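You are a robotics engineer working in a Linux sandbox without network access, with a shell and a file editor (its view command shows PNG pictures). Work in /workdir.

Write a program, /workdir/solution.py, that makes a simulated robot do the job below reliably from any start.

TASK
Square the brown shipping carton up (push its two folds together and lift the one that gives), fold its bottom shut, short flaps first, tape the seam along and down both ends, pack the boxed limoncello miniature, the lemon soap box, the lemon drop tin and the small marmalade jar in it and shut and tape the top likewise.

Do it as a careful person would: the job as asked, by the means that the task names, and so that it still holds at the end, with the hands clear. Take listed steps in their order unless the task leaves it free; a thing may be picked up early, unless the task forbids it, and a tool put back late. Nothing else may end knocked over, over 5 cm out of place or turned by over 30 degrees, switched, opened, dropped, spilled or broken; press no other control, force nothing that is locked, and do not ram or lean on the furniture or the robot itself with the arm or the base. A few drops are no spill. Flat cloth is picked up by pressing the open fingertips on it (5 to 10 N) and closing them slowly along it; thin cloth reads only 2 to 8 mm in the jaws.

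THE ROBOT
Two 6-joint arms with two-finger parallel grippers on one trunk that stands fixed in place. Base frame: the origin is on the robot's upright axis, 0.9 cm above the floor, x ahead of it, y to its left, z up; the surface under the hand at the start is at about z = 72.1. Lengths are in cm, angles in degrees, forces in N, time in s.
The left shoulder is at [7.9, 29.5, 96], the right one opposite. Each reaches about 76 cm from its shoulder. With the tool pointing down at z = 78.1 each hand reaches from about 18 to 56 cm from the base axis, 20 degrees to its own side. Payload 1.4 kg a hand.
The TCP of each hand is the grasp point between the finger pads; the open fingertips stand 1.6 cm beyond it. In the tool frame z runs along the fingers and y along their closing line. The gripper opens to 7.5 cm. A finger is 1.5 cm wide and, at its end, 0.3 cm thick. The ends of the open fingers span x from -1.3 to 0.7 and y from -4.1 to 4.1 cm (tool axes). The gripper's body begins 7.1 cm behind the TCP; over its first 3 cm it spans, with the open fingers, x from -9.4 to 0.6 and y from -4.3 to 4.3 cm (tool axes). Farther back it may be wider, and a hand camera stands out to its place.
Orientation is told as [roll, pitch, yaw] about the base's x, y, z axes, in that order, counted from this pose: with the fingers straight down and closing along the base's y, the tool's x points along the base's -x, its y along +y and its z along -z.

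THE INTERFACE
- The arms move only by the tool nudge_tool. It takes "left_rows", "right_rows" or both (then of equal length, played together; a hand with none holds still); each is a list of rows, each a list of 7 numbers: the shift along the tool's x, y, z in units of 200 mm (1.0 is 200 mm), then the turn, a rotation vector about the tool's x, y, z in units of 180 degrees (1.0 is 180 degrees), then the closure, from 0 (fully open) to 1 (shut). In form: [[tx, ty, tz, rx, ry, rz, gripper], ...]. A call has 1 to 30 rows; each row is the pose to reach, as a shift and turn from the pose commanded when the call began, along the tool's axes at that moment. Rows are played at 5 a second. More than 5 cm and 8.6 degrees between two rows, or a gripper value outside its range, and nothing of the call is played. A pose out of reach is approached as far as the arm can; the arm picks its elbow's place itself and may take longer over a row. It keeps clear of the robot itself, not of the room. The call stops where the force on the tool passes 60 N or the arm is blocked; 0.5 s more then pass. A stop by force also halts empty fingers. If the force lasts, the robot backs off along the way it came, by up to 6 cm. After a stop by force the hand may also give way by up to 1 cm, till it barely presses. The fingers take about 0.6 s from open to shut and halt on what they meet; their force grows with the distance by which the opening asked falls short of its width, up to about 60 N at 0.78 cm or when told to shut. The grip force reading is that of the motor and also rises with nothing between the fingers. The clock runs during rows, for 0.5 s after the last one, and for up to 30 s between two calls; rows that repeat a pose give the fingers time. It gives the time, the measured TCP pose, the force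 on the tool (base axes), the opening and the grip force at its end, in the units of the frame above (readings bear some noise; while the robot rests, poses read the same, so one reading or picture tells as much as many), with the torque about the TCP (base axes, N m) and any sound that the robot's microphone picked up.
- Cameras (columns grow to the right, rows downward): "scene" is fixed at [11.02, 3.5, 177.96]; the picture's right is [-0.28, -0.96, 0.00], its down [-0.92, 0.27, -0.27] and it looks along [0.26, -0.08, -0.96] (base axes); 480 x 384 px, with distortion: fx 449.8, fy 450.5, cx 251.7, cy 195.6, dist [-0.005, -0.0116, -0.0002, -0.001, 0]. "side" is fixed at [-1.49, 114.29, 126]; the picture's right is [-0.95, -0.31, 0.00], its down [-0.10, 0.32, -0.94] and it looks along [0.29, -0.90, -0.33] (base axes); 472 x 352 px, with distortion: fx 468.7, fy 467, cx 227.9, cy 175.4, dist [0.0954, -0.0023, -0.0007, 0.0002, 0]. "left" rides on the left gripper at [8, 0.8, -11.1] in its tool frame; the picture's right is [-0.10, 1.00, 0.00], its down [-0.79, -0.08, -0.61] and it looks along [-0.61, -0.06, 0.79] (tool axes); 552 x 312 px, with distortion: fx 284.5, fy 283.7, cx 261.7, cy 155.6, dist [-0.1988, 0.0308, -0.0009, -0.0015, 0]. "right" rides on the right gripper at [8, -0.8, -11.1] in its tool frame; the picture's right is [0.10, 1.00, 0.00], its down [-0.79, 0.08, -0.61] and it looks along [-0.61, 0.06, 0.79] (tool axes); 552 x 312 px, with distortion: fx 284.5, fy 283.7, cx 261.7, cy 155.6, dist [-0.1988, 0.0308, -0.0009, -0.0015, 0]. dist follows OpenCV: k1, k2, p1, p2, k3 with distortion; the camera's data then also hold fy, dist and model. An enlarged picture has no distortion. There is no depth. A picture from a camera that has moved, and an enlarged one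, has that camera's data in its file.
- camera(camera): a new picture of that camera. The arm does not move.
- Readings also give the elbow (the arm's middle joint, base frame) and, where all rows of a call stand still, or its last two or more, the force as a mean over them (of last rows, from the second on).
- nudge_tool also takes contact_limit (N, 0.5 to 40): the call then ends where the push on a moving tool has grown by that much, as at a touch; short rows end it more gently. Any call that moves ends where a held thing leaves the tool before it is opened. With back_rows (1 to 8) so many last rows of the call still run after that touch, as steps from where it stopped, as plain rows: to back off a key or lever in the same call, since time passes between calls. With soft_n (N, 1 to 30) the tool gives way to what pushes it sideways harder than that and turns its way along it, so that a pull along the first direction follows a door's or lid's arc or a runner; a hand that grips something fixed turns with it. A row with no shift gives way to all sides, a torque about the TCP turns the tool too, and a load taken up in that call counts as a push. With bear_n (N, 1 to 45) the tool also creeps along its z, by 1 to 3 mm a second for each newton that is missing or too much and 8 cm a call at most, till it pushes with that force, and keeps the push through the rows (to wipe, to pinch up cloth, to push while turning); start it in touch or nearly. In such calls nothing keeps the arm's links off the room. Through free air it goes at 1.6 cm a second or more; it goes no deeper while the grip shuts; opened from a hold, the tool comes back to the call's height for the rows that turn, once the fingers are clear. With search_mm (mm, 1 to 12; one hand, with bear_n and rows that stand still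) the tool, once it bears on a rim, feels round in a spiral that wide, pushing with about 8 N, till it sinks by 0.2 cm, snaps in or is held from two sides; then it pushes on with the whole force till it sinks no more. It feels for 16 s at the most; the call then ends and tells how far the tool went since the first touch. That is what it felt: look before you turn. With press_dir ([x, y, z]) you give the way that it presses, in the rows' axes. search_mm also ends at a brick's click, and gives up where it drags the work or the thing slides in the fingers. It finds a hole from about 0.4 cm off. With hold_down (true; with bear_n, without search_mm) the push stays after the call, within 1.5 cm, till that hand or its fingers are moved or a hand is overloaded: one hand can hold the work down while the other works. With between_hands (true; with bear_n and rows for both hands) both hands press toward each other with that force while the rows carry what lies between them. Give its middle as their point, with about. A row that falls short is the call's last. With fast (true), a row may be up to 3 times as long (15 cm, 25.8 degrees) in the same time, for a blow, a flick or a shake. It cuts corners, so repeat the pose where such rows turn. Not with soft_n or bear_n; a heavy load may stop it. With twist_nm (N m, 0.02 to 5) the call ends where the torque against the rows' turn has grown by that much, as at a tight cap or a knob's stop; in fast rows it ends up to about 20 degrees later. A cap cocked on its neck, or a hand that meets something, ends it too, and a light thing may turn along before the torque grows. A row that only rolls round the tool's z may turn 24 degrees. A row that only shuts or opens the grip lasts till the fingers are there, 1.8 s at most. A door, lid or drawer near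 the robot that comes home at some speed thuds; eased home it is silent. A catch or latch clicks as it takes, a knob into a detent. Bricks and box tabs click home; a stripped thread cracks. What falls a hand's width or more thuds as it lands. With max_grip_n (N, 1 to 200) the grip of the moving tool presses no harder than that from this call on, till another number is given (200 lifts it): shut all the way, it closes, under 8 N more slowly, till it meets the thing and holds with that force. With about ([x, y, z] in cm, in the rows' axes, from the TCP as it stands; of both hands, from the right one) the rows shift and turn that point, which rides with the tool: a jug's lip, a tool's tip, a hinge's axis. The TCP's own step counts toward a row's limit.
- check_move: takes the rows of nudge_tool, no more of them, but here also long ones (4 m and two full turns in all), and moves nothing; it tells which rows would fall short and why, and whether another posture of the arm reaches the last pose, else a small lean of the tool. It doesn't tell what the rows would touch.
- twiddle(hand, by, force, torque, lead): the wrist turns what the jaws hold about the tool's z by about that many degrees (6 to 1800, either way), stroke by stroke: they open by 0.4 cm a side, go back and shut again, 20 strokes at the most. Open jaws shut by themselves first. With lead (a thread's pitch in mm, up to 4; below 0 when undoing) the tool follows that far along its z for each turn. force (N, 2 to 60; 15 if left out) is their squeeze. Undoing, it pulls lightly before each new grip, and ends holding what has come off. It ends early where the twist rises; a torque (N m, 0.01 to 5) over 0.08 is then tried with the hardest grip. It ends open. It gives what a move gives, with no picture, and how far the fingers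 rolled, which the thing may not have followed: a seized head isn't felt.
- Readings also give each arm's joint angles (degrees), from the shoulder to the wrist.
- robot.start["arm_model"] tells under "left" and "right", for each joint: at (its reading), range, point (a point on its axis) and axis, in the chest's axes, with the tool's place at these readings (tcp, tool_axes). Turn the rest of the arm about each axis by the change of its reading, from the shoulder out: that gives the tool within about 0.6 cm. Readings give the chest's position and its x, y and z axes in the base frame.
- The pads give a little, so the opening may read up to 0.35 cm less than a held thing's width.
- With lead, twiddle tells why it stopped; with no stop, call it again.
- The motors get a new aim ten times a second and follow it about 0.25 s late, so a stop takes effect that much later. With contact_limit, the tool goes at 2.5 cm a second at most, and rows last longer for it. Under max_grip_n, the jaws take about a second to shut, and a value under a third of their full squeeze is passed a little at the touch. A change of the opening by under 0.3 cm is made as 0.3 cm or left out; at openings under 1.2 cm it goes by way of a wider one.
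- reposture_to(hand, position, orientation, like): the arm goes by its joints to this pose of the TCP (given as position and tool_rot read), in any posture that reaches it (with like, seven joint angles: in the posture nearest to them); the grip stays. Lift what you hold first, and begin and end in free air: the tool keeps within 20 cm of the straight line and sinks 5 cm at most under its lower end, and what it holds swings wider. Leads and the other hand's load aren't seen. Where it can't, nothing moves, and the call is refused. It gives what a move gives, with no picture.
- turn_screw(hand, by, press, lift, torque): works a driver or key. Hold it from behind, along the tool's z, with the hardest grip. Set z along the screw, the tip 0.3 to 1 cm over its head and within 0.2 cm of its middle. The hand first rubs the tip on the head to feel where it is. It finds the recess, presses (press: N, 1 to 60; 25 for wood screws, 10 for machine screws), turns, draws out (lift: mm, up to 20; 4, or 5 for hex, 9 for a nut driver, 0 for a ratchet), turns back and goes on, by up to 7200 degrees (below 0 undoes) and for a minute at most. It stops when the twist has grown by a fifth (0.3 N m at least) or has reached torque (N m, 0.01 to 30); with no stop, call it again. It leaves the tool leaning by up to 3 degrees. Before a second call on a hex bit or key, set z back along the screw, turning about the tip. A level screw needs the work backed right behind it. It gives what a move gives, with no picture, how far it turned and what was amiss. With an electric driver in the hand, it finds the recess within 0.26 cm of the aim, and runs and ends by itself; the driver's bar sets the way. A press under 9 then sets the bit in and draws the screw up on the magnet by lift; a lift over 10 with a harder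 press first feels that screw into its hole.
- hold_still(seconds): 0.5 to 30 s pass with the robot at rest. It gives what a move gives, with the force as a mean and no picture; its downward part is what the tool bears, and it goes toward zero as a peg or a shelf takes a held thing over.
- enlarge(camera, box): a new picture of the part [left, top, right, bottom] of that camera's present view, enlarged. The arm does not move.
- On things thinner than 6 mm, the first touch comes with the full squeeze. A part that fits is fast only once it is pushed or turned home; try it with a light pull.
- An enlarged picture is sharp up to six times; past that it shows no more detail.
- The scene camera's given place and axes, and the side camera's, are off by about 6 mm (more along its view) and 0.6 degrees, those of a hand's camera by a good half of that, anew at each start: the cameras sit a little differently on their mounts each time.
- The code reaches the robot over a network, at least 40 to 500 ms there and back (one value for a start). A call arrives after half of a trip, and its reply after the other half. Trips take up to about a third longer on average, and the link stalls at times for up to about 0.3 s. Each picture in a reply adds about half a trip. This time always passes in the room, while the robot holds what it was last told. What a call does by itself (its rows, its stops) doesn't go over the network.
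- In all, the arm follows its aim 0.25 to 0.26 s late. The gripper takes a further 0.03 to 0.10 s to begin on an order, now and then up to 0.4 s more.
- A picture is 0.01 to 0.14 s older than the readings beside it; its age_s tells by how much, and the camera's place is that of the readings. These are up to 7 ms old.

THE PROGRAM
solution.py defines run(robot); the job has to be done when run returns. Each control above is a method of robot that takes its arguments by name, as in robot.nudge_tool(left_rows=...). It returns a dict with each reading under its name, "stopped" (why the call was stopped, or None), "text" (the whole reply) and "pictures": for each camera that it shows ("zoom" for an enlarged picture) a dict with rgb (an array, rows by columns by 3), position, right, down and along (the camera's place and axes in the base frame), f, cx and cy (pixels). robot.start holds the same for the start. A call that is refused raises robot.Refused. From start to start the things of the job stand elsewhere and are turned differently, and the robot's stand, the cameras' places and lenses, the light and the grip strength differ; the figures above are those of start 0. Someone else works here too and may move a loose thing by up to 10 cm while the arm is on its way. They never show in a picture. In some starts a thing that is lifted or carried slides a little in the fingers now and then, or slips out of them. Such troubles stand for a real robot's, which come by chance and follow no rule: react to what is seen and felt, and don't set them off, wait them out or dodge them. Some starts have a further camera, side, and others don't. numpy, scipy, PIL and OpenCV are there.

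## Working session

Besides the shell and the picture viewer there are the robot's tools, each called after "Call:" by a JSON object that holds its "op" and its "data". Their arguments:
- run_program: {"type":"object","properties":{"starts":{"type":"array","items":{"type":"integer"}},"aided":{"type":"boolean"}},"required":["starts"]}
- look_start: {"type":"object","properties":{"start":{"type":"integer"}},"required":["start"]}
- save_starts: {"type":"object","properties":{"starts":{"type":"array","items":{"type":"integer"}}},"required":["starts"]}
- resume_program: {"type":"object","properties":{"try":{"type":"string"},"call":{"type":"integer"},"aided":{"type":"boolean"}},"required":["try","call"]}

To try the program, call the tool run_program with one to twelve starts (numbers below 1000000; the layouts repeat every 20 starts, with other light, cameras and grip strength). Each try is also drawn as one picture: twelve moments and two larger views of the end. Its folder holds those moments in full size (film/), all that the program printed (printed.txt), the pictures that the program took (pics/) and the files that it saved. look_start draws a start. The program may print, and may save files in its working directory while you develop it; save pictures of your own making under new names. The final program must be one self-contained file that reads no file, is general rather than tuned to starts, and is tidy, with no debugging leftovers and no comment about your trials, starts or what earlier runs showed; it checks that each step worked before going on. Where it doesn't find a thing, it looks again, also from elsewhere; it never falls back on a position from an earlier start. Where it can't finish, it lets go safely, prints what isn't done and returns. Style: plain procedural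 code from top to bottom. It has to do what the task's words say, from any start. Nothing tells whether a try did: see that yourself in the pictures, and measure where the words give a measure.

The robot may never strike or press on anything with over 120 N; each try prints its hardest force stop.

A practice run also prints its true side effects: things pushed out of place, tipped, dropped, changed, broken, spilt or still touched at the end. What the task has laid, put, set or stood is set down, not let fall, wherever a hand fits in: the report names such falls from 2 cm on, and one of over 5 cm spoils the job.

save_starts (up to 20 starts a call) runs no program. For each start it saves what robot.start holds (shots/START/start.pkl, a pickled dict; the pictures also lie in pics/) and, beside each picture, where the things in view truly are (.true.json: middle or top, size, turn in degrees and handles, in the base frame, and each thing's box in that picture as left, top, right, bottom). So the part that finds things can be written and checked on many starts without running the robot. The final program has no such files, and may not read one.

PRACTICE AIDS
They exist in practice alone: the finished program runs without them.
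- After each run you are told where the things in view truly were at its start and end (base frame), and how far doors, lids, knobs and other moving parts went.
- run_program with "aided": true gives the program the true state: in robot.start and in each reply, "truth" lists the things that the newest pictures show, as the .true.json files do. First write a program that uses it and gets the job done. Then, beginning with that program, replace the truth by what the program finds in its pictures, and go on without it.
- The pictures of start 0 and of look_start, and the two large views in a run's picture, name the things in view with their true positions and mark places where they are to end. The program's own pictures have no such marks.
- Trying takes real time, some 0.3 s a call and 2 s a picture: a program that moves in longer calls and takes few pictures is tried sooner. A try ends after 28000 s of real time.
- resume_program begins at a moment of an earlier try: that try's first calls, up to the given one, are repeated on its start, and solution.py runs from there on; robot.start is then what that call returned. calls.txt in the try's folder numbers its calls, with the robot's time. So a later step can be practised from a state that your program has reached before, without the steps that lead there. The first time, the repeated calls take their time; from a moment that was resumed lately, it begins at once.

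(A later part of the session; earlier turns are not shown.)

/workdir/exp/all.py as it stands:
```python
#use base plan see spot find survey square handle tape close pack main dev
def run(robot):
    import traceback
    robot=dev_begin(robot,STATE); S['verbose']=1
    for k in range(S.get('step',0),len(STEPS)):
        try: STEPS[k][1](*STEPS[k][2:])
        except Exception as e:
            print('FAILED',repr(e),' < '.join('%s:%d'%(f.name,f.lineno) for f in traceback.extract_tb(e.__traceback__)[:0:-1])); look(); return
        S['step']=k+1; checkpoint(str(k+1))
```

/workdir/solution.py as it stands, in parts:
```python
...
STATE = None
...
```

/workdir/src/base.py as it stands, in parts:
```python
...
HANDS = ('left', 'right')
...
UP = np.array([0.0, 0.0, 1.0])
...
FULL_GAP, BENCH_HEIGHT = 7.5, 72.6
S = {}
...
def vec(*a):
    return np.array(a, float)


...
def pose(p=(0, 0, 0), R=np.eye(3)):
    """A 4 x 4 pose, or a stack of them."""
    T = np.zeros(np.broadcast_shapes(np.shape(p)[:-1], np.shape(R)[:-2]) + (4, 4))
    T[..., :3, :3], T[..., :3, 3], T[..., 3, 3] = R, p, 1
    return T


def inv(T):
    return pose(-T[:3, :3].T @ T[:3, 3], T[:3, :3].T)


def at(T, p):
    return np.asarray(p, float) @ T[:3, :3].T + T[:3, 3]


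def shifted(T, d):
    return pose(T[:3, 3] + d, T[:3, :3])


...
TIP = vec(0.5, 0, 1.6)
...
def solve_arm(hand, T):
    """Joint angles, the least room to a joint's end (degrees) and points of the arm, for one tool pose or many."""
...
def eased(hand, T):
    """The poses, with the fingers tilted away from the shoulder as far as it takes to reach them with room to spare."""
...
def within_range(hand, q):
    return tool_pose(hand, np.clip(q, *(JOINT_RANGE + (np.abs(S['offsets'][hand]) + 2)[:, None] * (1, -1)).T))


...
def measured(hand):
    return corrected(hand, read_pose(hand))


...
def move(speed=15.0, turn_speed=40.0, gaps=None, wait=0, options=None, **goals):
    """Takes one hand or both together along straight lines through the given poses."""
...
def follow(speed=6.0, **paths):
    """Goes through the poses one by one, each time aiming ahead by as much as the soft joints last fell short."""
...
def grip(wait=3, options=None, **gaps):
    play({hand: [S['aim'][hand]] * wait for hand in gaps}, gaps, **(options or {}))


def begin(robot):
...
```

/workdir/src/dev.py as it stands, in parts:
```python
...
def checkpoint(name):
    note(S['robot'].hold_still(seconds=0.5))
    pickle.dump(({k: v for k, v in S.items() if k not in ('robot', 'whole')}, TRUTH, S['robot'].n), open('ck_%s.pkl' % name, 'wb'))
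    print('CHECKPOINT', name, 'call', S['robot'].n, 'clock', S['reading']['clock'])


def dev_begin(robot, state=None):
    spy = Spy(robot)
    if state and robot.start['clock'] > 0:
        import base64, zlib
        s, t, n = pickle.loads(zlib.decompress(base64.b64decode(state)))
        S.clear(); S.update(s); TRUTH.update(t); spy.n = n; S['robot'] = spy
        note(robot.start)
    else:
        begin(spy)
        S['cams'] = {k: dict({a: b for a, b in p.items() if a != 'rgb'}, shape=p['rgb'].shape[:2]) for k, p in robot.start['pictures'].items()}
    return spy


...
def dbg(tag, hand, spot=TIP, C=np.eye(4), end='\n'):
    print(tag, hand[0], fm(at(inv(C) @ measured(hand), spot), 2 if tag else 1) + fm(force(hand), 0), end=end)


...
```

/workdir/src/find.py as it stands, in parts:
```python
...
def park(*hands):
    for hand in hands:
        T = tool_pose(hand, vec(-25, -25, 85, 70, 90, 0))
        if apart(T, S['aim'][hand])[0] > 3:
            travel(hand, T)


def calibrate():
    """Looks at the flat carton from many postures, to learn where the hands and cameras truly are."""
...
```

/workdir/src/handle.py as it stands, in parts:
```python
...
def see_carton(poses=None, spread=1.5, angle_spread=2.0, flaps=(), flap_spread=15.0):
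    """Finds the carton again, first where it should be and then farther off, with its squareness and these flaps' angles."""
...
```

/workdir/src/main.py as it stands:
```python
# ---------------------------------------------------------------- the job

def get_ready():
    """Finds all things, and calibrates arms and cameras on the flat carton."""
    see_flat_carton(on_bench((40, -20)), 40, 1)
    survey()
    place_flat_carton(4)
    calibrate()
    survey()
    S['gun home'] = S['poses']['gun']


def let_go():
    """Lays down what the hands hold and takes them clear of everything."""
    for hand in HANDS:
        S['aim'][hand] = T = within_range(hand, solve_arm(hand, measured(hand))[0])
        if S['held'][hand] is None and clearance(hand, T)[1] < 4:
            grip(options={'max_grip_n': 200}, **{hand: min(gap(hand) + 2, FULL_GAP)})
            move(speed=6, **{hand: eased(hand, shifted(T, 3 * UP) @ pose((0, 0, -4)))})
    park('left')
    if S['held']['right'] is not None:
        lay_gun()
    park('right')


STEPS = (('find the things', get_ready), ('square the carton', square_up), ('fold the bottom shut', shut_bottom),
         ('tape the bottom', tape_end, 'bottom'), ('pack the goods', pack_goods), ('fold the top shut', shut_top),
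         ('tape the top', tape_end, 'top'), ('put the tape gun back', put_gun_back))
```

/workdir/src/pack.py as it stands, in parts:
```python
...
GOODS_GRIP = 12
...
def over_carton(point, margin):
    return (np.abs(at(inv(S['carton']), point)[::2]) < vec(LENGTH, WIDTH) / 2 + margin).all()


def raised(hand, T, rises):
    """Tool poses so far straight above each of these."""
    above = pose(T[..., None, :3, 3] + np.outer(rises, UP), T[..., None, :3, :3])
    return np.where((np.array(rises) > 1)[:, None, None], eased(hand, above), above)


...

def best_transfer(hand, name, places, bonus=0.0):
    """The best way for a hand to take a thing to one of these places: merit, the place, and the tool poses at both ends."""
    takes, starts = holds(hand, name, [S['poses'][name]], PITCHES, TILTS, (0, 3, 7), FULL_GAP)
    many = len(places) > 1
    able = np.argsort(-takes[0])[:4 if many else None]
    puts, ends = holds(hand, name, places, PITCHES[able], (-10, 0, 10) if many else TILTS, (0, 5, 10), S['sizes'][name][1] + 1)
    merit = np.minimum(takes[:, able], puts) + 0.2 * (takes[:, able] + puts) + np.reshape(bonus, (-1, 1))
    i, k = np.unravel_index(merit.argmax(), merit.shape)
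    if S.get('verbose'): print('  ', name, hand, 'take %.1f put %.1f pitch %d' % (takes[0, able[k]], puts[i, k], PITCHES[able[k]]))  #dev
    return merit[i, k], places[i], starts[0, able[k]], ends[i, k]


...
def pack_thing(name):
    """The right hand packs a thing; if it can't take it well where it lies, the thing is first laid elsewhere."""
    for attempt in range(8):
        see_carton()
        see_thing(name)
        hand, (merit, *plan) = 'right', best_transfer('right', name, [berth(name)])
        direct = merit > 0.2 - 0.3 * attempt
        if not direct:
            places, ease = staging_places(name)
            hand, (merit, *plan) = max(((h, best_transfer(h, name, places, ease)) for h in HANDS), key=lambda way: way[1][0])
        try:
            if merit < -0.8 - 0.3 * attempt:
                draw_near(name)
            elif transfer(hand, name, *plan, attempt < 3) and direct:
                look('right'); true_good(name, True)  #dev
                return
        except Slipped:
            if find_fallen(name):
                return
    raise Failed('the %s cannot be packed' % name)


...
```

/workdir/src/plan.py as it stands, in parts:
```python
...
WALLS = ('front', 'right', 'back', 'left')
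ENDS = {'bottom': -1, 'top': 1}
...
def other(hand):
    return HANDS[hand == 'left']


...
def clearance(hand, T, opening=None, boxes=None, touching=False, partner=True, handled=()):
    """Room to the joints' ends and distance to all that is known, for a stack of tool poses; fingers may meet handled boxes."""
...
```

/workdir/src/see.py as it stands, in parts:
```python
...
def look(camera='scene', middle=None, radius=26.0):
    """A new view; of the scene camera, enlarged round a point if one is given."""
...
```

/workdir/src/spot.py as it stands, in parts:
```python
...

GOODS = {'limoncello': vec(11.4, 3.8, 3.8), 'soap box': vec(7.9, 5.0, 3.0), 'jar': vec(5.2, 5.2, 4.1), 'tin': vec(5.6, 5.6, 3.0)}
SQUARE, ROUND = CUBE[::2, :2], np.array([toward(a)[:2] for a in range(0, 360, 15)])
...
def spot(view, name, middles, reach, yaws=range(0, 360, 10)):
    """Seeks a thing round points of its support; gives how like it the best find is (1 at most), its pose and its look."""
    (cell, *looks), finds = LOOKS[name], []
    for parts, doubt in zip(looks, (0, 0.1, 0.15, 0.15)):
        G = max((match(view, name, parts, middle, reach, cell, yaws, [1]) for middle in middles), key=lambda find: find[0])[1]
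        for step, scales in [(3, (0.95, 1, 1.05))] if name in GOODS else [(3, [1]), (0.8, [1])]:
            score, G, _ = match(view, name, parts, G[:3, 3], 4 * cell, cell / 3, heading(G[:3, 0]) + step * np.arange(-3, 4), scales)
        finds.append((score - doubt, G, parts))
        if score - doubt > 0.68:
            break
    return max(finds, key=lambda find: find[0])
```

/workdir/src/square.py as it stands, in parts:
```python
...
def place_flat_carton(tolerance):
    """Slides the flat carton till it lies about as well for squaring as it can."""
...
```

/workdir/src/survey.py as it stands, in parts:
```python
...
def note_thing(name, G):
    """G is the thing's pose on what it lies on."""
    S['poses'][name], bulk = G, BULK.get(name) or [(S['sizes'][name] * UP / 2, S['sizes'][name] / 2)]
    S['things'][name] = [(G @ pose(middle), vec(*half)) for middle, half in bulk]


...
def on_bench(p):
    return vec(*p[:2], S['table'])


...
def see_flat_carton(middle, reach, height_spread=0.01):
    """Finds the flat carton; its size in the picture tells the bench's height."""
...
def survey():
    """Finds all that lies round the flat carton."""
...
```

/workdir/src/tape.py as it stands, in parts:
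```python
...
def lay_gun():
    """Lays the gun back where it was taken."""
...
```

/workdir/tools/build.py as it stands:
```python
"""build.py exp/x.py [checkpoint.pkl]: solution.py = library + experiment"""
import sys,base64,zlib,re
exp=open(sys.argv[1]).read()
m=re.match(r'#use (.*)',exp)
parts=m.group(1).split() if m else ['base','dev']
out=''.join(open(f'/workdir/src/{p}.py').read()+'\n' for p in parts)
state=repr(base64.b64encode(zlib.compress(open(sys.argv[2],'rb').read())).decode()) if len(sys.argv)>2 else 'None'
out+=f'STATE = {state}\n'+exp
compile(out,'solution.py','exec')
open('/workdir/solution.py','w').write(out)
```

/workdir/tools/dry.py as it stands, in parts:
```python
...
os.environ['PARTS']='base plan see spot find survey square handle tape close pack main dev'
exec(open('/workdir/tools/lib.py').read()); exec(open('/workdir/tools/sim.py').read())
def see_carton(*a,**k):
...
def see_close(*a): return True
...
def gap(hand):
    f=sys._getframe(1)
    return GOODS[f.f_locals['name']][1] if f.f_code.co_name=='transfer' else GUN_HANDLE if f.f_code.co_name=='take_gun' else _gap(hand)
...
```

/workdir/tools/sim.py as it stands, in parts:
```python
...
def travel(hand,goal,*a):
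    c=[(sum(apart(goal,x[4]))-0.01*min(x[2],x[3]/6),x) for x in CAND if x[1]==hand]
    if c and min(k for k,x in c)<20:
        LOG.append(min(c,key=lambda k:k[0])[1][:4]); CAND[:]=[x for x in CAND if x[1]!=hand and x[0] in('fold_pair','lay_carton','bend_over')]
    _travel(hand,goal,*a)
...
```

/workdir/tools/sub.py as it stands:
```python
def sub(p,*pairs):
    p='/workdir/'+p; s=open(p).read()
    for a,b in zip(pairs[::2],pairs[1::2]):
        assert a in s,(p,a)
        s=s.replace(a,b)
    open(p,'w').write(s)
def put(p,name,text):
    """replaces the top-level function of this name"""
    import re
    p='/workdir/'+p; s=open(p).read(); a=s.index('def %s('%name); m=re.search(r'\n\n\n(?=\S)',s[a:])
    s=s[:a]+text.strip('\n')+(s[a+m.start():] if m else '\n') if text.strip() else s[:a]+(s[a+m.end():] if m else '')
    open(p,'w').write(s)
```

```bash
cd /workdir && cat src/handle.py
```

```text
# ---------------------------------------------------------------- turning the carton and folding its flaps

SHORT, LONG = ('left', 'right'), ('front', 'back')
HOLD, FLAP_GAP = 28, 3.5
STANDING_OUTLINE = outline((-LENGTH / 2, -WIDTH / 2), (LENGTH / 2, WIDTH / 2))


def resting(K, angle=90.0, folds=None):
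    """The pose, raised or lowered till the carton stands on the bench."""
    lowest = min(at(T, CUBE * half)[:, 2].min() for T, half in panels(K, angle, S['folds'] if folds is None else folds).values())
    return shifted(K, (S['table'] - lowest) * UP)


def standing(end, place):
    """The carton's pose with this end up at a place on the bench, or a stack of them."""
    return bench_pose(place) @ shifted(resting(pose(R=rot((1, 0, 0), 90 * ENDS[end]))), -S['table'] * UP)


def carton_place():
    return vec(*S['carton'][:2, 3], wrap(heading(S['carton'][:3, 0]) + 90) - 90)


def roominess(places, points=STANDING_OUTLINE, overhang=0):
    """A merit for how free the carton would stand at each of these places."""
    room = room_for(bench_pose(places), points, overhang, 'carton')
    return np.minimum(room, 3) + 3 * np.minimum(room - 1.2, 0)


def fit_carton(K, views, spread, angle_spread, flaps, flap_spread):
    """How well the carton fits the views when it stands near this pose, and its state (pose, angle, folds) then."""
    def state(v):
        folds = {**S['folds'], **dict(zip(flaps, v[4:]))}
        return resting(shifted(turned(K, K[:3, 3], UP, v[2]), (*v[:2], 0)), v[3], folds), v[3], folds

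    found, share, _ = fit_edges(lambda v: (list(panels(*state(v)).values()), [view['pose'] for view in views]),
                                [0, 0, 0, S['angle']] + [S['folds'].get(flap, 0) for flap in flaps],
                                [spread, spread, 4 * spread, angle_spread] + [flap_spread] * len(flaps), views, (45, 20, 8, 3, 2))
    return share, state(found)


def see_carton(poses=None, spread=1.5, angle_spread=2.0, flaps=(), flap_spread=15.0):
    """Finds the carton again, first where it should be and then farther off, with its squareness and these flaps' angles."""
    poses, dice, best = poses or [S['carton']], np.random.default_rng(0), (0, None)
    park(*HANDS)
    views = [look('scene', poses[0][:3, 3], 26)]
    keep_sight(views, poses, spread, angle_spread, flaps)  #dev
    for wide in np.linspace(0, 1, 40) ** 0.5:
        for K in poses:
            K = shifted(turned(K, K[:3, 3], UP, 35 * wide * dice.normal()), 7 * wide * dice.normal(size=3))
            best = max(best, fit_carton(K, views, spread + 2 * wide, angle_spread + 8 * wide, flaps, flap_spread), key=lambda fit: fit[0])
        if best[0] > max(0.42, 0.7 - 0.8 * wide):
            break
    if best[0] < 0.32:
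        raise Failed('the carton is not to be seen')
    note_carton(*best[1])
    dbg_sight(flaps, best[0], wide)  #dev


def surroundings(states, handled=()):
    """Settings for the clearance of a path along which the carton goes through these states (pose, angle, folds)."""
    shapes = [panels(*state) for state in states]
    moving = {name: (np.array([shape[name][0] for shape in shapes]), half) for name, (_, half) in shapes[0].items()}
    still = [box for name, thing in S['things'].items() if name != 'carton' for box in thing]
    return {'boxes': still + [box for name, box in moving.items() if name not in handled], 'handled': [moving[name] for name in handled]}


def flap_grips(flap):
    """Tool poses, in the carton's frame, that take a flap by its faces, and the way out from it."""
    F, half = panels(np.eye(4), S['angle'], S['folds'])[flap]
    out = vec(0, ENDS[flap[1]], 0)
    return [(F @ placed(out * (FLAP / 2 - 2.8) + (along * (half[0] - 2.5), 0, 0), rot(UP, slant) @ axes(-out, (side, 0, 0))), F[:3, :3] @ out,
             -abs(along) - abs(slant) / 60) for along in np.linspace(-1, 1, 7) for slant in range(-80, 81, 10) for side in (1, -1)]


def plan_carry(K, goal, grips, opening):
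    """The best way to take the carton from one pose to another: merit, hand, its path, and the first and last step with shut jaws."""
    tipping = K[2, :3] @ goal[2, :3] < 0.9
    way = [shifted(resting(between(K, goal, k / 9), S['angle']), tipping * (3 < k < 9) * UP) for k in range(10)]
    scene = surroundings([(T, S['angle'], S['folds']) for T in [K] + way + [goal]])
    way, (G, out, liking) = np.array(way), (np.array(part) for part in zip(*grips))
    loose = [(a, b) for a in range(4 if abs(K[2, 1]) < 0.5 else 1) for b in (8, 9)] if tipping else [(0, 9)]
    paths = []
    for first, last in loose:
        exact = way @ G[:, None]
        R = exact[:, np.clip(np.arange(10), first, last), :3, :3]
        held = pose(exact[..., :3, 3] - exact[..., :3, 2] + R[..., 2], R)[:, [0, *range(10), 9]]
        held[:, 0, :3, 3] += 5 * out @ K[:3, :3].T
        held[:, -1, :3, 3] += 4.5 * out @ goal[:3, :3].T
        paths.append(held)
    paths, bonus = np.concatenate(paths), np.concatenate([liking - 0.2 * first - 0.4 * (9 - last) for first, last in loose])
    picks = {hand: choose(hand, paths, bonus, 2, opening=opening, partner=False, **scene) for hand in HANDS}
    hand = max(HANDS, key=lambda h: picks[h][1])
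    k, merit = picks[hand]
    return merit, hand, list(paths[k]), *loose[k // len(G)]


def carry_carton(goals, flaps):
    """A hand takes the carton by one of these flaps and sets it down in one of these poses."""
    K, opening = S['carton'], 6.5
    grips = [g for flap in flaps for g in flap_grips(flap)]
    plans = [(*plan_carry(K, resting(goal, S['angle']), grips, opening), resting(goal, S['angle'])) for goal in goals]
    merit, hand, path, first, last, goal = max(plans, key=lambda plan: plan[0])
    S['did'] = 'carry %s %.1f %d-%d to %s' % (hand[0], merit, first, last, fm([*goal[:2, 3], heading(goal[:3, 0])], 0))  #dev
    park(other(hand))
    travel(hand, path[0], opening)
    move(speed=6, **{hand: path[1:first + 2]})
    grip(wait=5, **{hand: 0})
    for T in path[first + 2:last + 2]:
        move(speed=10, turn_speed=25, **{hand: T})
    grip(**{hand: opening})
    move(speed=8, **{hand: path[-2:]})
    note_carton(goal, S['angle'])
    see_carton([goal] + [K] * int(K[2, :3] @ goal[2, :3] < 0.9), angle_spread=4)


def shift_carton(end, place):
    """Drags the standing carton to a place by one of its upright flaps."""
    for attempt in range(1, 4):
        if np.linalg.norm((carton_place() - place) / (2, 2, 5)) > attempt:
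            carry_carton([standing(end, place)], [(wall, end) for wall in WALLS if S['folds'].get((wall, end), 0) < 38])


def gripping(turns, push):
    """Those of the hand rotations in which the pads, and not the smooth edge of the fingers, meet what is pushed this way."""
    return turns[np.abs(turns[:, :, 0] @ push + 0.17) < 0.25]


def lay_carton():
    """Fingertips clasp the end walls off their middle and lift; the carton swings with the left hand and is lowered on to its side."""
    K = S['carton']
    goal = resting(K @ pose(R=rot((1, 0, 0), -90)) @ pose((0, -2, 0)))
    upper, axis = np.sign(goal[2, 2]), K[:3, 0]
    edge, grasp = vec(0, HEIGHT / 2 + FLAP, -upper * WIDTH / 2), vec(0, -1, upper * 4.8)
    stages = np.array([(0, 0, 0, 3), (0, 0, 0, 0), (0.2, 0.2, 0.8, 0), (0.5, 0.8, 1.5, 0), (0.7, 1, 2, 0), (0.85, 1, 1, 0), (1, 1, -0.3, 0), (1, 1, 0, 3)])
    way = [placed((1 - slide) * at(K, edge) + slide * at(goal, edge) + rise * UP, between(K, goal, turn)[:3, :3], edge) for turn, slide, rise, _ in stages]
    turns = slanted(range(0, 360, 10), range(20, 90, 7), range(0, 360, 12))
    rolls = np.array([rot(UP, np.sign(rotvec(goal[:3, :3] @ K[:3, :3].T) @ axis) * 110 * turn) for turn in stages[:, 0]])
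    turns = {'left': turns[turns[:, :, 2] @ axis > 0.91][:, None] @ rolls, 'right': gripping(turns, -axis)[:, None]}
    points = {hand: np.array([at(T, grasp - (SIDE[hand] * (LENGTH / 2 + off), 0, 0)) for T, off in zip(way, stages[:, 3])]) for hand in HANDS}
    paths = choose_pair({hand: pose(points[hand] - turns[hand] @ TIP, turns[hand]) for hand in HANDS},
                        {hand: 4 * SIDE[hand] * turns[hand][:, 0, :, 2] @ axis for hand in HANDS},
                        opening=0.1, touching=True, **surroundings([(T, S['angle'], S['folds']) for T in way]))
    for hand in HANDS:
        travel(hand, paths[hand][0], 0.1)
    clasp = {hand: [pressing(hand, T, (7 * SIDE[hand] * axis, TIP)) for T in paths[hand]] for hand in HANDS}
    move(speed=4, wait=2, **{hand: [paths[hand][1], clasp[hand][1]] for hand in HANDS})
    for k in range(2, 7):
        move(speed=5, turn_speed=20, **{hand: clasp[hand][k] for hand in HANDS})
    move(speed=5, **{hand: list(paths[hand][-2:]) for hand in HANDS})
    note_carton(goal, S['angle'])
    see_carton([goal, K])


def stand_carton(end):
    """Turns the carton till it stands with this end up."""
    for _ in range(6):
        K = S['carton']
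        if ENDS[end] * K[2, 1] > 0.9:
            return
        if ENDS[end] * K[2, 1] < -0.9:
            lay_carton()
            continue
        goals = []
        for turn in (-15, 0, 15):
            shifts = grid_of(range(-8, 9, 2), range(-8, 9, 2), turn)
            merit = roominess(carton_place() + shifts) - np.linalg.norm(shifts[:, :2], axis=1) / 4
            goals.append(standing(end, carton_place() + shifts[merit.argmax()]))
        carry_carton(goals, [('back' if K[2, 2] > 0 else 'front', end)])
    raise Failed('the carton does not stand with its %s up' % end)


def flap_point(flap, angle, along, radius, side=1.0):
    """A point just off the outer face (with side -1, the inner one) of a flap that stands at this angle."""
    return at(panels(S['carton'], S['angle'], {flap: angle})[flap][0], (along, ENDS[flap[1]] * (radius - FLAP / 2), -0.48 * side))


def best_hand(paths, bonus=0.0, enough=2.0, hands=HANDS, **settings):
    """The hand that can best follow one of these paths, and that path's number; the other hand is parked."""
    picks = {hand: choose(hand, np.array(paths), bonus, enough, partner=False, **settings) for hand in hands}
    hand = max(hands, key=lambda h: picks[h][1])
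    park(other(hand))
    return hand, picks[hand][0]


def with_flap(flap, angle):
    return S['carton'], S['angle'], {**S['folds'], flap: angle}


def bend_paths(flap, angle):
    """The ways for a hand to take a flap and bend it, how they are liked, and the carton's states along them."""
    now, rest = S['folds'].get(flap, 0.0), resting_angle(angle)
    states = [with_flap(flap, a) for a in (now, *np.linspace(now, angle, 5), rest, rest)]
    turns = [panels(*state)[flap][0] @ inv(panels(*states[0])[flap][0]) @ S['carton'] for state in states]
    grips = flap_grips(flap)
    paths = [[T @ shifted(G, 4.5 * out * (k in (0, 7))) for k, T in enumerate(turns)] for G, out, _ in grips]
    return np.array(paths), np.array([liking / 3 for _, _, liking in grips]), states


def bend_along(hand, path):
    travel(hand, path[0], FLAP_GAP)
    move(speed=6, **{hand: path[1]})
    grip(wait=5, **{hand: 0})
    move(speed=6, turn_speed=25, wait=2, **{hand: list(path[2:6])})
    shot(None, 16); S['did'] = 'bend'  #dev
    move(speed=6, turn_speed=25, **{hand: path[6]})
    grip(**{hand: FLAP_GAP})
    move(speed=8, **{hand: path[7]})


def bend(flap, angle):
    """A hand takes a flap by its faces and turns it about its crease."""
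    paths, bonus, states = bend_paths(flap, angle)
    hand, k = best_hand(paths, bonus, opening=FLAP_GAP, **surroundings(states))
    bend_along(hand, paths[k])
    note_carton(*states[-1])
    park(hand)


def bend_over(flap, angle, short):
    """The left hand pushes a short flap level and holds it there, while the right hand bends a long flap over it."""
    now, places = S['folds'][short], (-2, 0, 2)
    note_carton(*with_flap(short, 95))
    paths, bonus, states = bend_paths(flap, angle)
    turns = slanted(range(0, 360, 15), (16, 24, 32, 40, 48), range(0, 360, 20))
    pins = np.concatenate([placed([flap_point(short, 95, along, 4.8)] * len(states), turns) for along in places])
    pair = choose_pair({'left': pins, 'right': paths}, {'left': -2 * pins[:, 0, 2, 2], 'right': bonus}, opening=FLAP_GAP, touching=True,
                       **surroundings(states, [short]))
    along = at(inv(panels(S['carton'], S['angle'])[short][0]) @ pair['left'][0], TIP)[0]
    way = placed([flap_point(short, a, along, 4.8) for a in np.linspace(now - 20, 100, 8)], pair['left'][0, :3, :3])
    note_carton(*with_flap(short, now))
    travel('left', way[0], 0.1)
    follow(left=way[1:])
    note_carton(*states[0])
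    bend_along('right', pair['right'])
    note_carton(*states[-1])
    park('right')
    move(speed=5, left=[way[-3], way[-3] @ pose((0, 0, -8))])
    note_carton(*with_flap(short, 84))
    park('left')


def resting_angle(angle):
    """How far a flap stays bent after it has been bent so far."""
    return 0.6 * angle - 5 * np.sign(angle)


def fold_pair(walls, end, angle):
    """The closed fingers of both hands push two opposite flaps in or out together, so that the carton stays where it is."""
    order = sorted(walls, key=lambda wall: -panels(S['carton'])[wall][0][1, 3])
    flaps, sense = {hand: (wall, end) for hand, wall in zip(HANDS, order)}, np.sign(angle)
    now = {flap: S['folds'].get(flap, 0.0) for flap in flaps.values()}

    def points(hand, first, last, count, side=sense):
        return [flap_point(flaps[hand], a, 0, np.interp(a, (-10, 10, 60, 95), (4.8, 5.8, 5.8, 4.8)), side) for a in np.linspace(first, last, count)]

    states = [(S['carton'], S['angle'], {**S['folds'], **{flap: a + t * (angle - a) for flap, a in now.items()}}) for t in (0, *np.linspace(0, 1, 6))]
    turns = slanted(range(0, 360, 15), (8, 16, 24, 32, 40, 48, 56, 64), range(0, 360, 20))
    paths = {hand: placed(points(hand, now[flap] - 22 * sense, 0, 1) + points(hand, now[flap], angle, 6), turns) for hand, flap in flaps.items()}
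    paths = choose_pair(paths, dict.fromkeys(HANDS, -2 * turns[:, 2, 2]), opening=0.1, touching=True, **surroundings(states, now))
    for hand in HANDS:
        travel(hand, paths[hand][0], 0.1)
    count, push = 5 + int(max(abs(angle - a) for a in now.values()) / 9), dict.fromkeys(HANDS, 0.0)
    ways, behind = ({hand: points(hand, now[flap] - 10 * sense, angle, count, side) for hand, flap in flaps.items()} for side in (sense, 0))
    for k in [*range(count), count - 1, count - 1]:
        ahead = {hand: unit(behind[hand][k] - way[k]) for hand, way in ways.items()}
        move(speed=6, **{hand: pressing(hand, placed(ways[hand][k], paths[hand][0, :3, :3]), (push[hand] * ahead[hand], TIP)) for hand in HANDS})
        push = {hand: np.clip(push[hand] + 2.5 * (ways[hand][k] - at(measured(hand), TIP)) @ ahead[hand], 0, 16) for hand in HANDS}
    shot(seam_point(end, 0, 3), 16); S['did'] = 'pair %s' % fm(list(push.values()), 0)  #dev
    move(speed=8, **{hand: list(placed(points(hand, angle, resting_angle(angle) - 20 * sense, 8), paths[hand][0, :3, :3])) for hand in HANDS})
    note_carton(S['carton'], S['angle'], {**S['folds'], **dict.fromkeys(now, resting_angle(angle))})
    park(*HANDS)


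def crease(flap, angle):
    """The open jaws go down over a bent flap and its wall and press the two together."""
    now, radius = S['folds'][flap], 4.6
    angles = [now - 25, now, 100, 125]
    inward = panels(S['carton'], S['angle'])[flap[0]][0][:3, 2]
    paths, spots, bonus = [], [], []
    for side in (1, -1):
        for along in (-4.5, -3, -1.5, 0, 1.5, 3, 4.5):
            for tilt in range(-30, 31, 5):
                for lean in (-8, 0, 8):
                    R = axes(-UP, np.cross(UP, side * inward)) @ rot((1, 0, 0), lean) @ rot((0, 1, 0), tilt)
                    spots.append((side, along))
                    paths.append(placed([flap_point(flap, a, along, radius) for a in angles], R, TIP + (0, side * 3.9, 0)))
                    bonus.append(-abs(tilt) / 30 - abs(lean) / 10)
    hand, k = best_hand(paths, np.array(bonus), opening=FULL_GAP, touching=True, **surroundings([with_flap(flap, max(a, now)) for a in angles], [flap]))
    path, (side, along) = list(paths[k]), spots[k]
    travel(hand, path[0], FULL_GAP)
    move(speed=4, **{hand: [pressing(hand, T, (-5 * (a > now) * UP, TIP)) for T, a in zip(path[1:], angles[1:])]})
    opening = radius * math.sin(math.radians(angle)) + BOARD
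    T = placed(flap_point(flap, angle, along, radius, 0.4), path[0][:3, :3], TIP + (0, side * opening / 2, 0))
    move(speed=3, gaps={hand: opening}, wait=4, **{hand: pressing(hand, T, (-4 * UP, TIP))})
    shot(None, 16); S['did'] = 'crease %s %.1f/%.1f' % (hand[0], gap(hand), opening)  #dev
    move(speed=3, gaps={hand: FULL_GAP}, **{hand: path[-1]})
    move(speed=8, **{hand: shifted(path[-1], 10 * UP)})
    note_carton(*with_flap(flap, resting_angle(angle)))


def seam_point(end, along, rise=0.0):
    return at(S['carton'], (along, ENDS[end] * (HEIGHT / 2 + BOARD / 2 + rise), 0))


def hold_shut(end, along):
    """The open fingers of the left hand, one on either side of the seam, press both long flaps down."""
    K, flaps = S['carton'], [(wall, end) for wall in LONG]
    turns = np.array([rot(UP, spin) @ rot(K[:3, 2], lean) @ axes(-UP, side * K[:3, 0]) for side in (1, -1) for lean in range(-50, 51, 5)
                      for spin in (0, -12, 12)])
    paths = placed([seam_point(end, along, 4), seam_point(end, along)], turns)
    shut = (K, S['angle'], {**S['folds'], **{(wall, end): 90 for wall in WALLS}})
    bonus = -3 * turns[:, 2, 2] - np.abs(turns[:, :, 1] @ K[:3, 0])
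    above, T = paths[choose('left', paths, bonus, opening=FULL_GAP, touching=True, **surroundings([shut], flaps))[0]]
    travel('left', eased('left', shifted(T, 9 * UP)), FULL_GAP)
    move(speed=4, wait=2, left=[above, pressing('left', shifted(T, 2 * UP), (-7 * UP, TIP)), pressing('left', T, (-HOLD * UP, TIP))])
    note_carton(*shut)
    return T
```

```bash
cd /workdir && cat src/tape.py
```

```text
# ---------------------------------------------------------------- the tape gun

ROLLER, ROLLER_RADIUS, GUN_WEIGHT, GUN_MIDDLE = vec(10.6, -6.15, 2.9), 1.2, 4.7, vec(-1, -0.5, 2.5)
GUN_BALLS = np.array([(*(2.8 * toward(a))[:2], 2.9, 3.1) for a in range(0, 360, 45)] + [(x, -2.75, 2.9, 1.8) for x in (-11, -14, -17.3)]
                     + [(6.5, -3.5, 2.9, 2.2)])
GUN_HANDLE, END_WALL, LEG = 2.2, (LENGTH + BOARD) / 2 + ROLLER_RADIUS, 5.8
GUN_GRIP = placed((-7.2, -2.75, 0.9), rot((0, 1, 0), -20) @ down(180))


def gun_at(point, way, pitch):
    """The gun's pose with its roller at a point, heading this way, its handle tilted forward from upright."""
    R = axes(np.cross(UP, way), -UP * math.cos(math.radians(pitch)) - way * math.sin(math.radians(pitch)))
    return placed(point, R, ROLLER)


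def swing_gun(goal, wary):
    """Takes the gun by its handle from behind and slides it over the bench."""
    G = S['poses']['gun']
    grips = [placed((x, -2.75, 1.2 + abs(tilt) / 30), rot((0, 1, 0), -lean) @ rot((1, 0, 0), tilt) @ down()) for x in (-9, -12) for lean in range(0, 51, 10)
             for tilt in range(-28, 29, 7)]
    way = [shifted(G, 7 * UP)] + [between(G, goal, t) for t in np.linspace(0, 1, 5)] + [shifted(goal, 7 * UP)]
    paths = np.array(way) @ np.array(grips)[:, None]
    paths[:, (0, -1)] = eased('right', paths[:, (0, -1)])
    path = list(paths[choose('right', paths, -4 * np.abs(paths[:, 1, 2, 1]), 2, opening=6, boxes=boxes_but('gun'), touching=True)[0]])
    travel('right', path[0], 6)
    if wary and not see_close('right', 'gun'):
        return
    move(right=path[1], speed=6, wait=1)
    grip(right=0, wait=7, options={'max_grip_n': 14})
    follow(right=path[2:-1] + path[-2:-1])
    grip(right=6, options={'max_grip_n': 200})
    move(right=path[-1], speed=8)
    note_thing('gun', goal)


def bearing(G, push=(0, 0, 0)):
    """The right hand's aim that holds the gun in this pose and pushes so with its roller."""
    return pressing('right', G @ GUN_GRIP, (GUN_WEIGHT * UP, at(inv(GUN_GRIP), GUN_MIDDLE)), (push, at(inv(GUN_GRIP), ROLLER)))


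def gun_move():
    """The least shift and turn of the gun after which the right hand can take its handle with the camera to the front."""
    G = S['poses']['gun']
    moves = grid_of(range(-24, 5, 2), range(-12, 13, 2), range(-70, 81, 10))
    places = bench_pose((*G[:2, 3], heading(G[:3, 0])) + moves)
    room = room_for(places, GUN_BALLS[:, :3], 1 - np.minimum(GUN_BALLS[:, 0], 0), 'gun')
    bonus = np.minimum(room - 5, 0) - np.linalg.norm(moves * (1, 1, 0.08), axis=1) / 20 - 0.4 * moves.any(1)
    paths = np.stack([places @ pose(rise * UP) @ GUN_GRIP for rise in (0, 8)], 1)
    k = choose('right', paths, bonus, 2.2, opening=7, boxes=boxes_but('gun'), touching=True, partner=False)[0]
    if S.get('verbose') and moves[k].any(): print('   gun move', moves[k], 'room %.1f' % room[k])  #dev
    return moves[k].any(), places[k]


def take_gun():
    for attempt in range(6):
        see_thing('gun')
        needed, G = gun_move()
        if needed:
            swing_gun(G, attempt < 2)
            continue
        travel('right', shifted(G, 7 * UP) @ GUN_GRIP, 7)
        if attempt > 2 or see_close('right', 'gun'):
            move(right=G @ GUN_GRIP, speed=6, wait=2)
            grip(right=0, wait=5)
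            print('   gun grip', gap('right'))  #dev
            if abs(gap('right') - GUN_HANDLE) < 0.6:
                del S['things']['gun']
                S['held']['right'] = np.column_stack([at(inv(GUN_GRIP), GUN_BALLS[:, :3]), GUN_BALLS[:, 3]])
                return move(right=[bearing(shifted(G, z * UP)) for z in (1, 7)], speed=8, wait=2)
            grip(right=7)
            move(right=shifted(G, 7 * UP) @ GUN_GRIP, speed=8)
    raise Failed('the tape gun cannot be taken')


def put_gun_back():
    for attempt in range(4):
        see_thing('gun')
        distance, angle = apart(S['poses']['gun'], S['gun home'])
        if distance < 2.5 and angle < 15:
            return
        swing_gun(S['gun home'], attempt < 1)
    raise Failed('the tape gun is not back in its place')


def lay_gun():
    """Lays the gun back where it was taken."""
    G = S['poses']['gun']
    travel('right', bearing(shifted(G, 7 * UP)))
    move(right=[bearing(shifted(G, 0.5 * UP)), G @ GUN_GRIP], speed=3, wait=2)
    grip(right=7)
    move(right=shifted(G, 7 * UP) @ GUN_GRIP, speed=8)
    S['held']['right'] = None
    note_thing('gun', G)


def gun_over(end, ahead, rise):
    """The gun's pose with its roller so far along the seam from the middle, and so far above it."""
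    return gun_at(seam_point(end, -ahead, rise), -S['carton'][:3, 0], np.interp(ahead, (-12, -7, 10.5, 12), (13, 18, 44, 54)))


def roller_now():
    return at(measured('right') @ inv(GUN_GRIP), ROLLER)


def roll(end, first, last, normal):
    """Presses the roller on a face of the carton and rolls it to a place or over the face's edge; tells whether the tape ran."""
    S['heard'], miss, depths = '', np.zeros(3), []
    for place in np.linspace(first, last, 2 + int(math.dist(first, last) / 1.4)):
        G, near_edge = gun_over(end, *place), place[0] == -END_WALL and place[1] > -1.5
        move(right=bearing(shifted(G, miss), -(5 if near_edge else 8) * normal), speed=4, wait=1)
        short = at(G, ROLLER) - roller_now()
        depths.append(short @ normal)
        miss = np.clip(miss + 0.6 * (short - normal * depths[-1]), -2.5, 2.5)
        if near_edge and depths[-1] > np.median(depths) + 0.6:
            break
    S['rips'] = S.get('rips', []) + [S['heard'].count('rip')]  #dev
    return 'rip' in S['heard'] and 'snap' not in S['heard']


def hold_aside(end):
    """The closed fingers of the left hand press the carton down beside the way of the gun."""
    mates = np.array([gun_over(end, *place) @ GUN_GRIP for place in ((-7, 1.2), (-3, 1.2), (2, 1.2), (7, 1.2), (12, 1.2), (12.5, -5))])
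    turns = slanted(range(-170, -49, 8), range(20, 69, 8), range(0, 360, 15))
    paths = np.concatenate([placed([seam_point(end, along) + 6 * np.cross(UP, S['carton'][:3, 0])] * len(mates), turns) for along in (-5, -2, 1, 4)])
    T = paths[choose('left', paths, bonus=-2 * paths[:, 0, 2, 2], opening=0.1, touching=True, partner=mates)[0]][0]
    travel('left', eased('left', shifted(T, 3 * UP)), 0.1)
    move(left=[T] + [pressing('left', T, (-push * UP, TIP)) for push in (8, HOLD)], speed=5, wait=2)
    return T


def cutting(end, tilt):
    """The gun's pose at the end of its run, tilted on to its blade."""
    G = gun_over(end, END_WALL, -LEG)
    return turned(G, at(G, ROLLER), np.cross(UP, S['carton'][:3, 0]), tilt)


def tape_seam(end):
    """Runs the gun up one end wall, along the seam and down the other wall, and cuts the tape; tells whether all of it took."""
    hold, way, top = hold_shut(end, -3), -S['carton'][:3, 0], ROLLER_RADIUS
    travel('right', bearing(gun_over(end, -END_WALL - 3, -4)))
    move(right=bearing(gun_over(end, -END_WALL, -LEG)), speed=4)
    ran = roll(end, (-END_WALL, -LEG), (-END_WALL, top), -way)
    ran &= roll(end, (np.clip((roller_now() - S['carton'][:3, 3]) @ way + 0.6, -10.2, -8), top), (-7, top), UP)
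    move(left=[hold, shifted(hold, 4 * way + 6 * UP)], speed=8)
    hold = hold_aside(end)
    ran &= roll(end, (-6, top), (10.4, top), UP)
    move(right=[bearing(gun_over(end, *place)) for place in ((10.6, top), (END_WALL, top), (END_WALL + 0.7, 0), (END_WALL + 0.4, -1.2))], speed=4)
    ran &= 'snap' not in S['heard']
    roll(end, (END_WALL, -1.2), (END_WALL, -LEG), way)
    ran &= S['heard'].split('snap')[0].count('rip') >= 2
    for tilt in (26, 32, 38):
        move(right=[bearing(cutting(end, a), -4 * way) for a in (0, tilt)], speed=4, turn_speed=15, wait=2)
        if 'snap' in S['heard']:
            break
    move(right=[bearing(shifted(cutting(end, tilt), back * way)) for back in (0, 4)], speed=4)
    move(left=[hold, eased('left', shifted(hold, 5 * UP))], speed=8)
    print('   tape', S.pop('rips'), ran, 'snap' in S['heard'], tilt)  #dev
    return ran and 'snap' in S['heard']
```

```bash
cd /workdir && cat tools/sub.py && cat > /tmp/e.py <<'EOF'
import sys; sys.path.insert(0,'/workdir/tools')
from sub import sub, put
sub('src/spot.py',"'jar': vec(5.2, 5.2, 4.1), 'tin': vec(5.6, 5.6, 3.0)}","'tin': vec(5.6, 5.6, 3.0), 'jar': vec(5.2, 5.2, 4.1)}",
    "zip(looks, (0, 0.1, 0.15, 0.15))","zip(looks, (0, 0.1, 0.12, 0.17))")
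# candidates for the carton's pose survive an interruption
sub('src/handle.py',"def see_carton(poses=None, spread=1.5,","def see_carton(spread=1.5,",
    "poses, dice, best = poses or [S['carton']], np.random.default_rng(0), (0, None)\n    park(*HANDS)\n",
    "park(*HANDS)\n    poses, dice, best = S.pop('tipping', [S['carton']]), np.random.default_rng(0), (0, None)\n",
    "    park(other(hand))\n    travel(hand, path[0], opening)\n","    park(other(hand))\n    travel(hand, path[0], opening)\n    if K[2, :3] @ goal[2, :3] < 0.9:\n        S['tipping'] = [goal, K]\n",
    "see_carton([goal] + [K] * int(K[2, :3] @ goal[2, :3] < 0.9), angle_spread=4)","see_carton(angle_spread=4)",
    "    clasp = {hand:","    S['tipping'] = [goal, K]\n    clasp = {hand:",
    "see_carton([goal, K])","see_carton()")
put('src/pack.py','transfer','''def release(hand, way_out):
    grip(options={'max_grip_n': 200}, **{hand: min(gap(hand) + 1.2, FULL_GAP)})
    S['held'][hand] = None
    move(speed=8, **{hand: list(way_out)})


def set_down(hand, name, place, T):
    way = raised(hand, T, (19, 14, 10, 7, 4.5, 2, 0.6, -0.1) if over_carton(place[:3, 3], 0) else (6, 2, 0.6, -0.1))
    if name == 'jar' and over_carton(place[:3, 3], 0):
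        way[:-2, :3, 3] += S['carton'][:3, 0]
    travel(hand, way[0])
    follow(**{hand: way})
    print('gap %.2f' % gap(hand), end=' '); dbg('at', hand, TIP, place)  #dev
    note_thing(name, place)
    release(hand, way[-3::-1])


def transfer(hand, name, place, start, end, wary):
    """Takes a thing up and sets it down elsewhere; tells whether it did."""
    (length, width, height), G = S['sizes'][name], S['poses'][name]
    travel(hand, eased(hand, shifted(start, 4 * UP) @ pose((0, 0, -4))), FULL_GAP)
    if not see_close(hand, name) and wary:
        return False
    start, G = S['poses'][name] @ inv(G) @ start, S['poses'][name]
    follow(**{hand: raised(hand, start, (6, 3.5, 0, 0))})
    grip(wait=7, options={'max_grip_n': GOODS_GRIP}, **{hand: 0})
    print('   grip %.2f' % gap(hand), end=' '); dbg('at', hand, TIP, S['poses'][name], ' ')  #dev
    if not 0.85 < gap(hand) / width < 1.2:
        release(hand, raised(hand, start, (3, 7)))
        return False
    del S['things'][name]
    S['taken'] = hand, name, G, start
    S['held'][hand] = np.array([(*at(inv(start) @ G, (x * (length - width) / 2, 0, height / 2)), 0.6 * width) for x in (-1, 0, 1)])
    move(speed=8, **{hand: list(raised(hand, start, (3, 7)))})
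    set_down(hand, name, place, end)
    return True
''')
open('src/main.py','w').write('''# ---------------------------------------------------------------- the job

def get_ready():
    """Finds all things, and calibrates arms and cameras on the flat carton."""
    see_flat_carton(on_bench((40, -20)), 40, 1)
    survey()
    place_flat_carton(4)
    calibrate()
    survey()
    S['gun home'] = S['poses']['gun']


def let_go():
    """Lays back what the hands hold and takes them clear of everything."""
    for hand in HANDS:
        S['aim'][hand] = T = within_range(hand, solve_arm(hand, measured(hand))[0])
        if S['held'][hand] is None and clearance(hand, T)[1] < 4:
            release(hand, [eased(hand, shifted(T, 3 * UP) @ pose((0, 0, -4)))])
    park(*(hand for hand in HANDS if S['held'][hand] is None))
    try:
        if S['held']['right'] is not None and 'gun' not in S['things']:
            lay_gun()
        elif any(load is not None for load in S['held'].values()):
            set_down(*S['taken'])
    except Slipped:
        S['held'] = dict.fromkeys(HANDS)
    park(*HANDS)


def take_stock():
    """Sees how the carton stands after a step was broken off."""
    K = S['carton']
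    flaps = [(wall, end) for wall in WALLS for end in ENDS if ENDS[end] * K[2, 1] > 0.9 and S['folds'].get((wall, end), 0) < 75]
    see_carton(spread=2.5, angle_spread=3 if S['folds'] else 30, flaps=flaps, flap_spread=25)


STEPS = (('find the things', get_ready), ('square the carton', square_up), ('fold the bottom shut', shut_bottom),
         ('tape the bottom', tape_end, 'bottom'), ('pack the goods', pack_goods), ('fold the top shut', shut_top),
         ('tape the top', tape_end, 'top'), ('put the tape gun back', put_gun_back))


def managed(step, *details):
    """Does a step and tells whether it worked."""
    try:
        step(*details)
    except (Failed, S['robot'].Refused) as trouble:
        print('Trouble:', trouble)
        print(whence(trouble)); look()  #dev
        return False
    return True


def run(robot):
    begin(robot)
    dev_begin(robot, STATE)  #dev
    for k, (_, *step) in enumerate(STEPS):
        if k < S.get('step', 0): continue  #dev
        for _ in range(3):
            if managed(*step):
                break
            if (managed(let_go) or managed(let_go)) and k > 0:
                managed(take_stock)
        else:
            print('Not done:', ', '.join(name for name, *_ in STEPS[k:]))
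            return
        S['step'] = k + 1; checkpoint(str(k + 1))  #dev
    managed(let_go)
    print('The carton is packed, and taped at both ends.')
''')
open('src/dev.py','a').write('''

def whence(e):
    import traceback
    return '   FAILED [%d] ' % S['robot'].n + ' < '.join('%s:%d' % (f.name, f.lineno) for f in traceback.extract_tb(e.__traceback__)[:0:-1])
''')
sub('src/dev.py',"    return spy\n","    S['verbose'] = 1\n    return spy\n")
open('exp/all.py','w').write('''#use base plan see spot find survey square handle tape close pack main dev
whole_job = run
def run(robot):
    import sys, contextlib
    with open('log.txt', 'w', buffering=1) as f, contextlib.redirect_stdout(f):
        try: whole_job(robot)
        except Exception as e: print('CRASH', repr(e), whence(e))
    lines = open('log.txt').read().split('\\n')
    print('\\n'.join(l[:150] for l in lines if l.startswith(('Trouble', 'CRASH', 'Not done', 'The carton'))))
''')
EOF
python3 /tmp/e.py && grep -n "see_carton(\[" src/*.py tools/*.py; cat tools/dry.py
```

```text
def sub(p,*pairs):
    p='/workdir/'+p; s=open(p).read()
    for a,b in zip(pairs[::2],pairs[1::2]):
        assert a in s,(p,a)
        s=s.replace(a,b)
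    open(p,'w').write(s)
def put(p,name,text):
    """replaces the top-level function of this name"""
    import re
    p='/workdir/'+p; s=open(p).read(); a=s.index('def %s('%name); m=re.search(r'\n\n\n(?=\S)',s[a:])
    s=s[:a]+text.strip('\n')+(s[a+m.start():] if m else '\n') if text.strip() else s[:a]+(s[a+m.end():] if m else '')
    open(p,'w').write(s)
import os,sys,traceback
os.environ['PARTS']='base plan see spot find survey square handle tape close pack main dev'
exec(open('/workdir/tools/lib.py').read()); exec(open('/workdir/tools/sim.py').read())
def see_carton(*a,**k):
    park(*HANDS)
    d=S.pop('did','')
    if d.startswith('carry') and V: say('   ',d)
_tp=taping_place
def taping_place(e):
    p=_tp(e); say(fm(p,0),'%.1f/%.0f'%CAND[-1][2:4],end=' '); return p
_tr=transfer
def transfer(hand,name,place,start,end,wary):
    G=S['poses'][name]; R=G[:3,:3].T@start[:3,:3]
    b=[x for k,t in S['things'].items() if k!=name for x in t]
    m=[merits(hand,raised(hand,T[None],r),enough=1.5,opening=o,boxes=b,touching=True,partner=False)[0] for T,r,o in ((start,(0,3,7),7.5),(end,(0,5,10),GOODS[name][1]+1))]
    if os.environ.get('P'): say('%s.%s(%.1f %.1f p%.0f t%.0f)'%(name[:3],hand[0],*m,math.degrees(math.atan2(R[2,0],-R[2,2])),math.degrees(math.asin(R[2,1]))),end=' ')
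    return _tr(hand,name,place,start,end,wary)
def see_close(*a): return True
def see_thing(n): park(*HANDS)
_gap=gap
def gap(hand):
    f=sys._getframe(1)
    return GOODS[f.f_locals['name']][1] if f.f_code.co_name=='transfer' else GUN_HANDLE if f.f_code.co_name=='take_gun' else _gap(hand)
say=print; V=int(os.environ.get('V',0))
if not V: print=nothing
for s in map(int,sys.argv[1:]):
    world(s); S['gun home']=S['poses']['gun']; S['verbose']=V; t=time.time()
    C=bench_frame(); note_carton(*opened(bench_pose(squaring_place(vec(*C[:2,3],heading(C[:3,0])))[0]),90)); err=''
    for st in STEPS[2:]:
        try: st[1](*st[2:])
        except Exception as e:
            err='FAILED '+repr(e)+' < '.join('%s:%d'%(f.name,f.lineno) for f in traceback.extract_tb(e.__traceback__)[:0:-1]); break
    say(s,'%.0fs'%(time.time()-t),S['robot'].n,' '.join('%s.%s(%.1f,%.0f)'%(w,h[0],f,r) for w,h,f,r in LOG if (f<0.4-0.8*(w=='bend') or r<7) and w!='squaring_hands'),err,flush=True)
```

```bash
cd /workdir && python3 tools/dry.py 3 && python3 tools/build.py exp/all.py && python3 -m pyflakes solution.py 2>&1 | head
```

```text
(44 -16 -53) 8.5/32 (46 -18 -53) 3.5/30 3 18s 529 bend_over.r(1.7,7) 
python3.13: No module named pyflakes
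```

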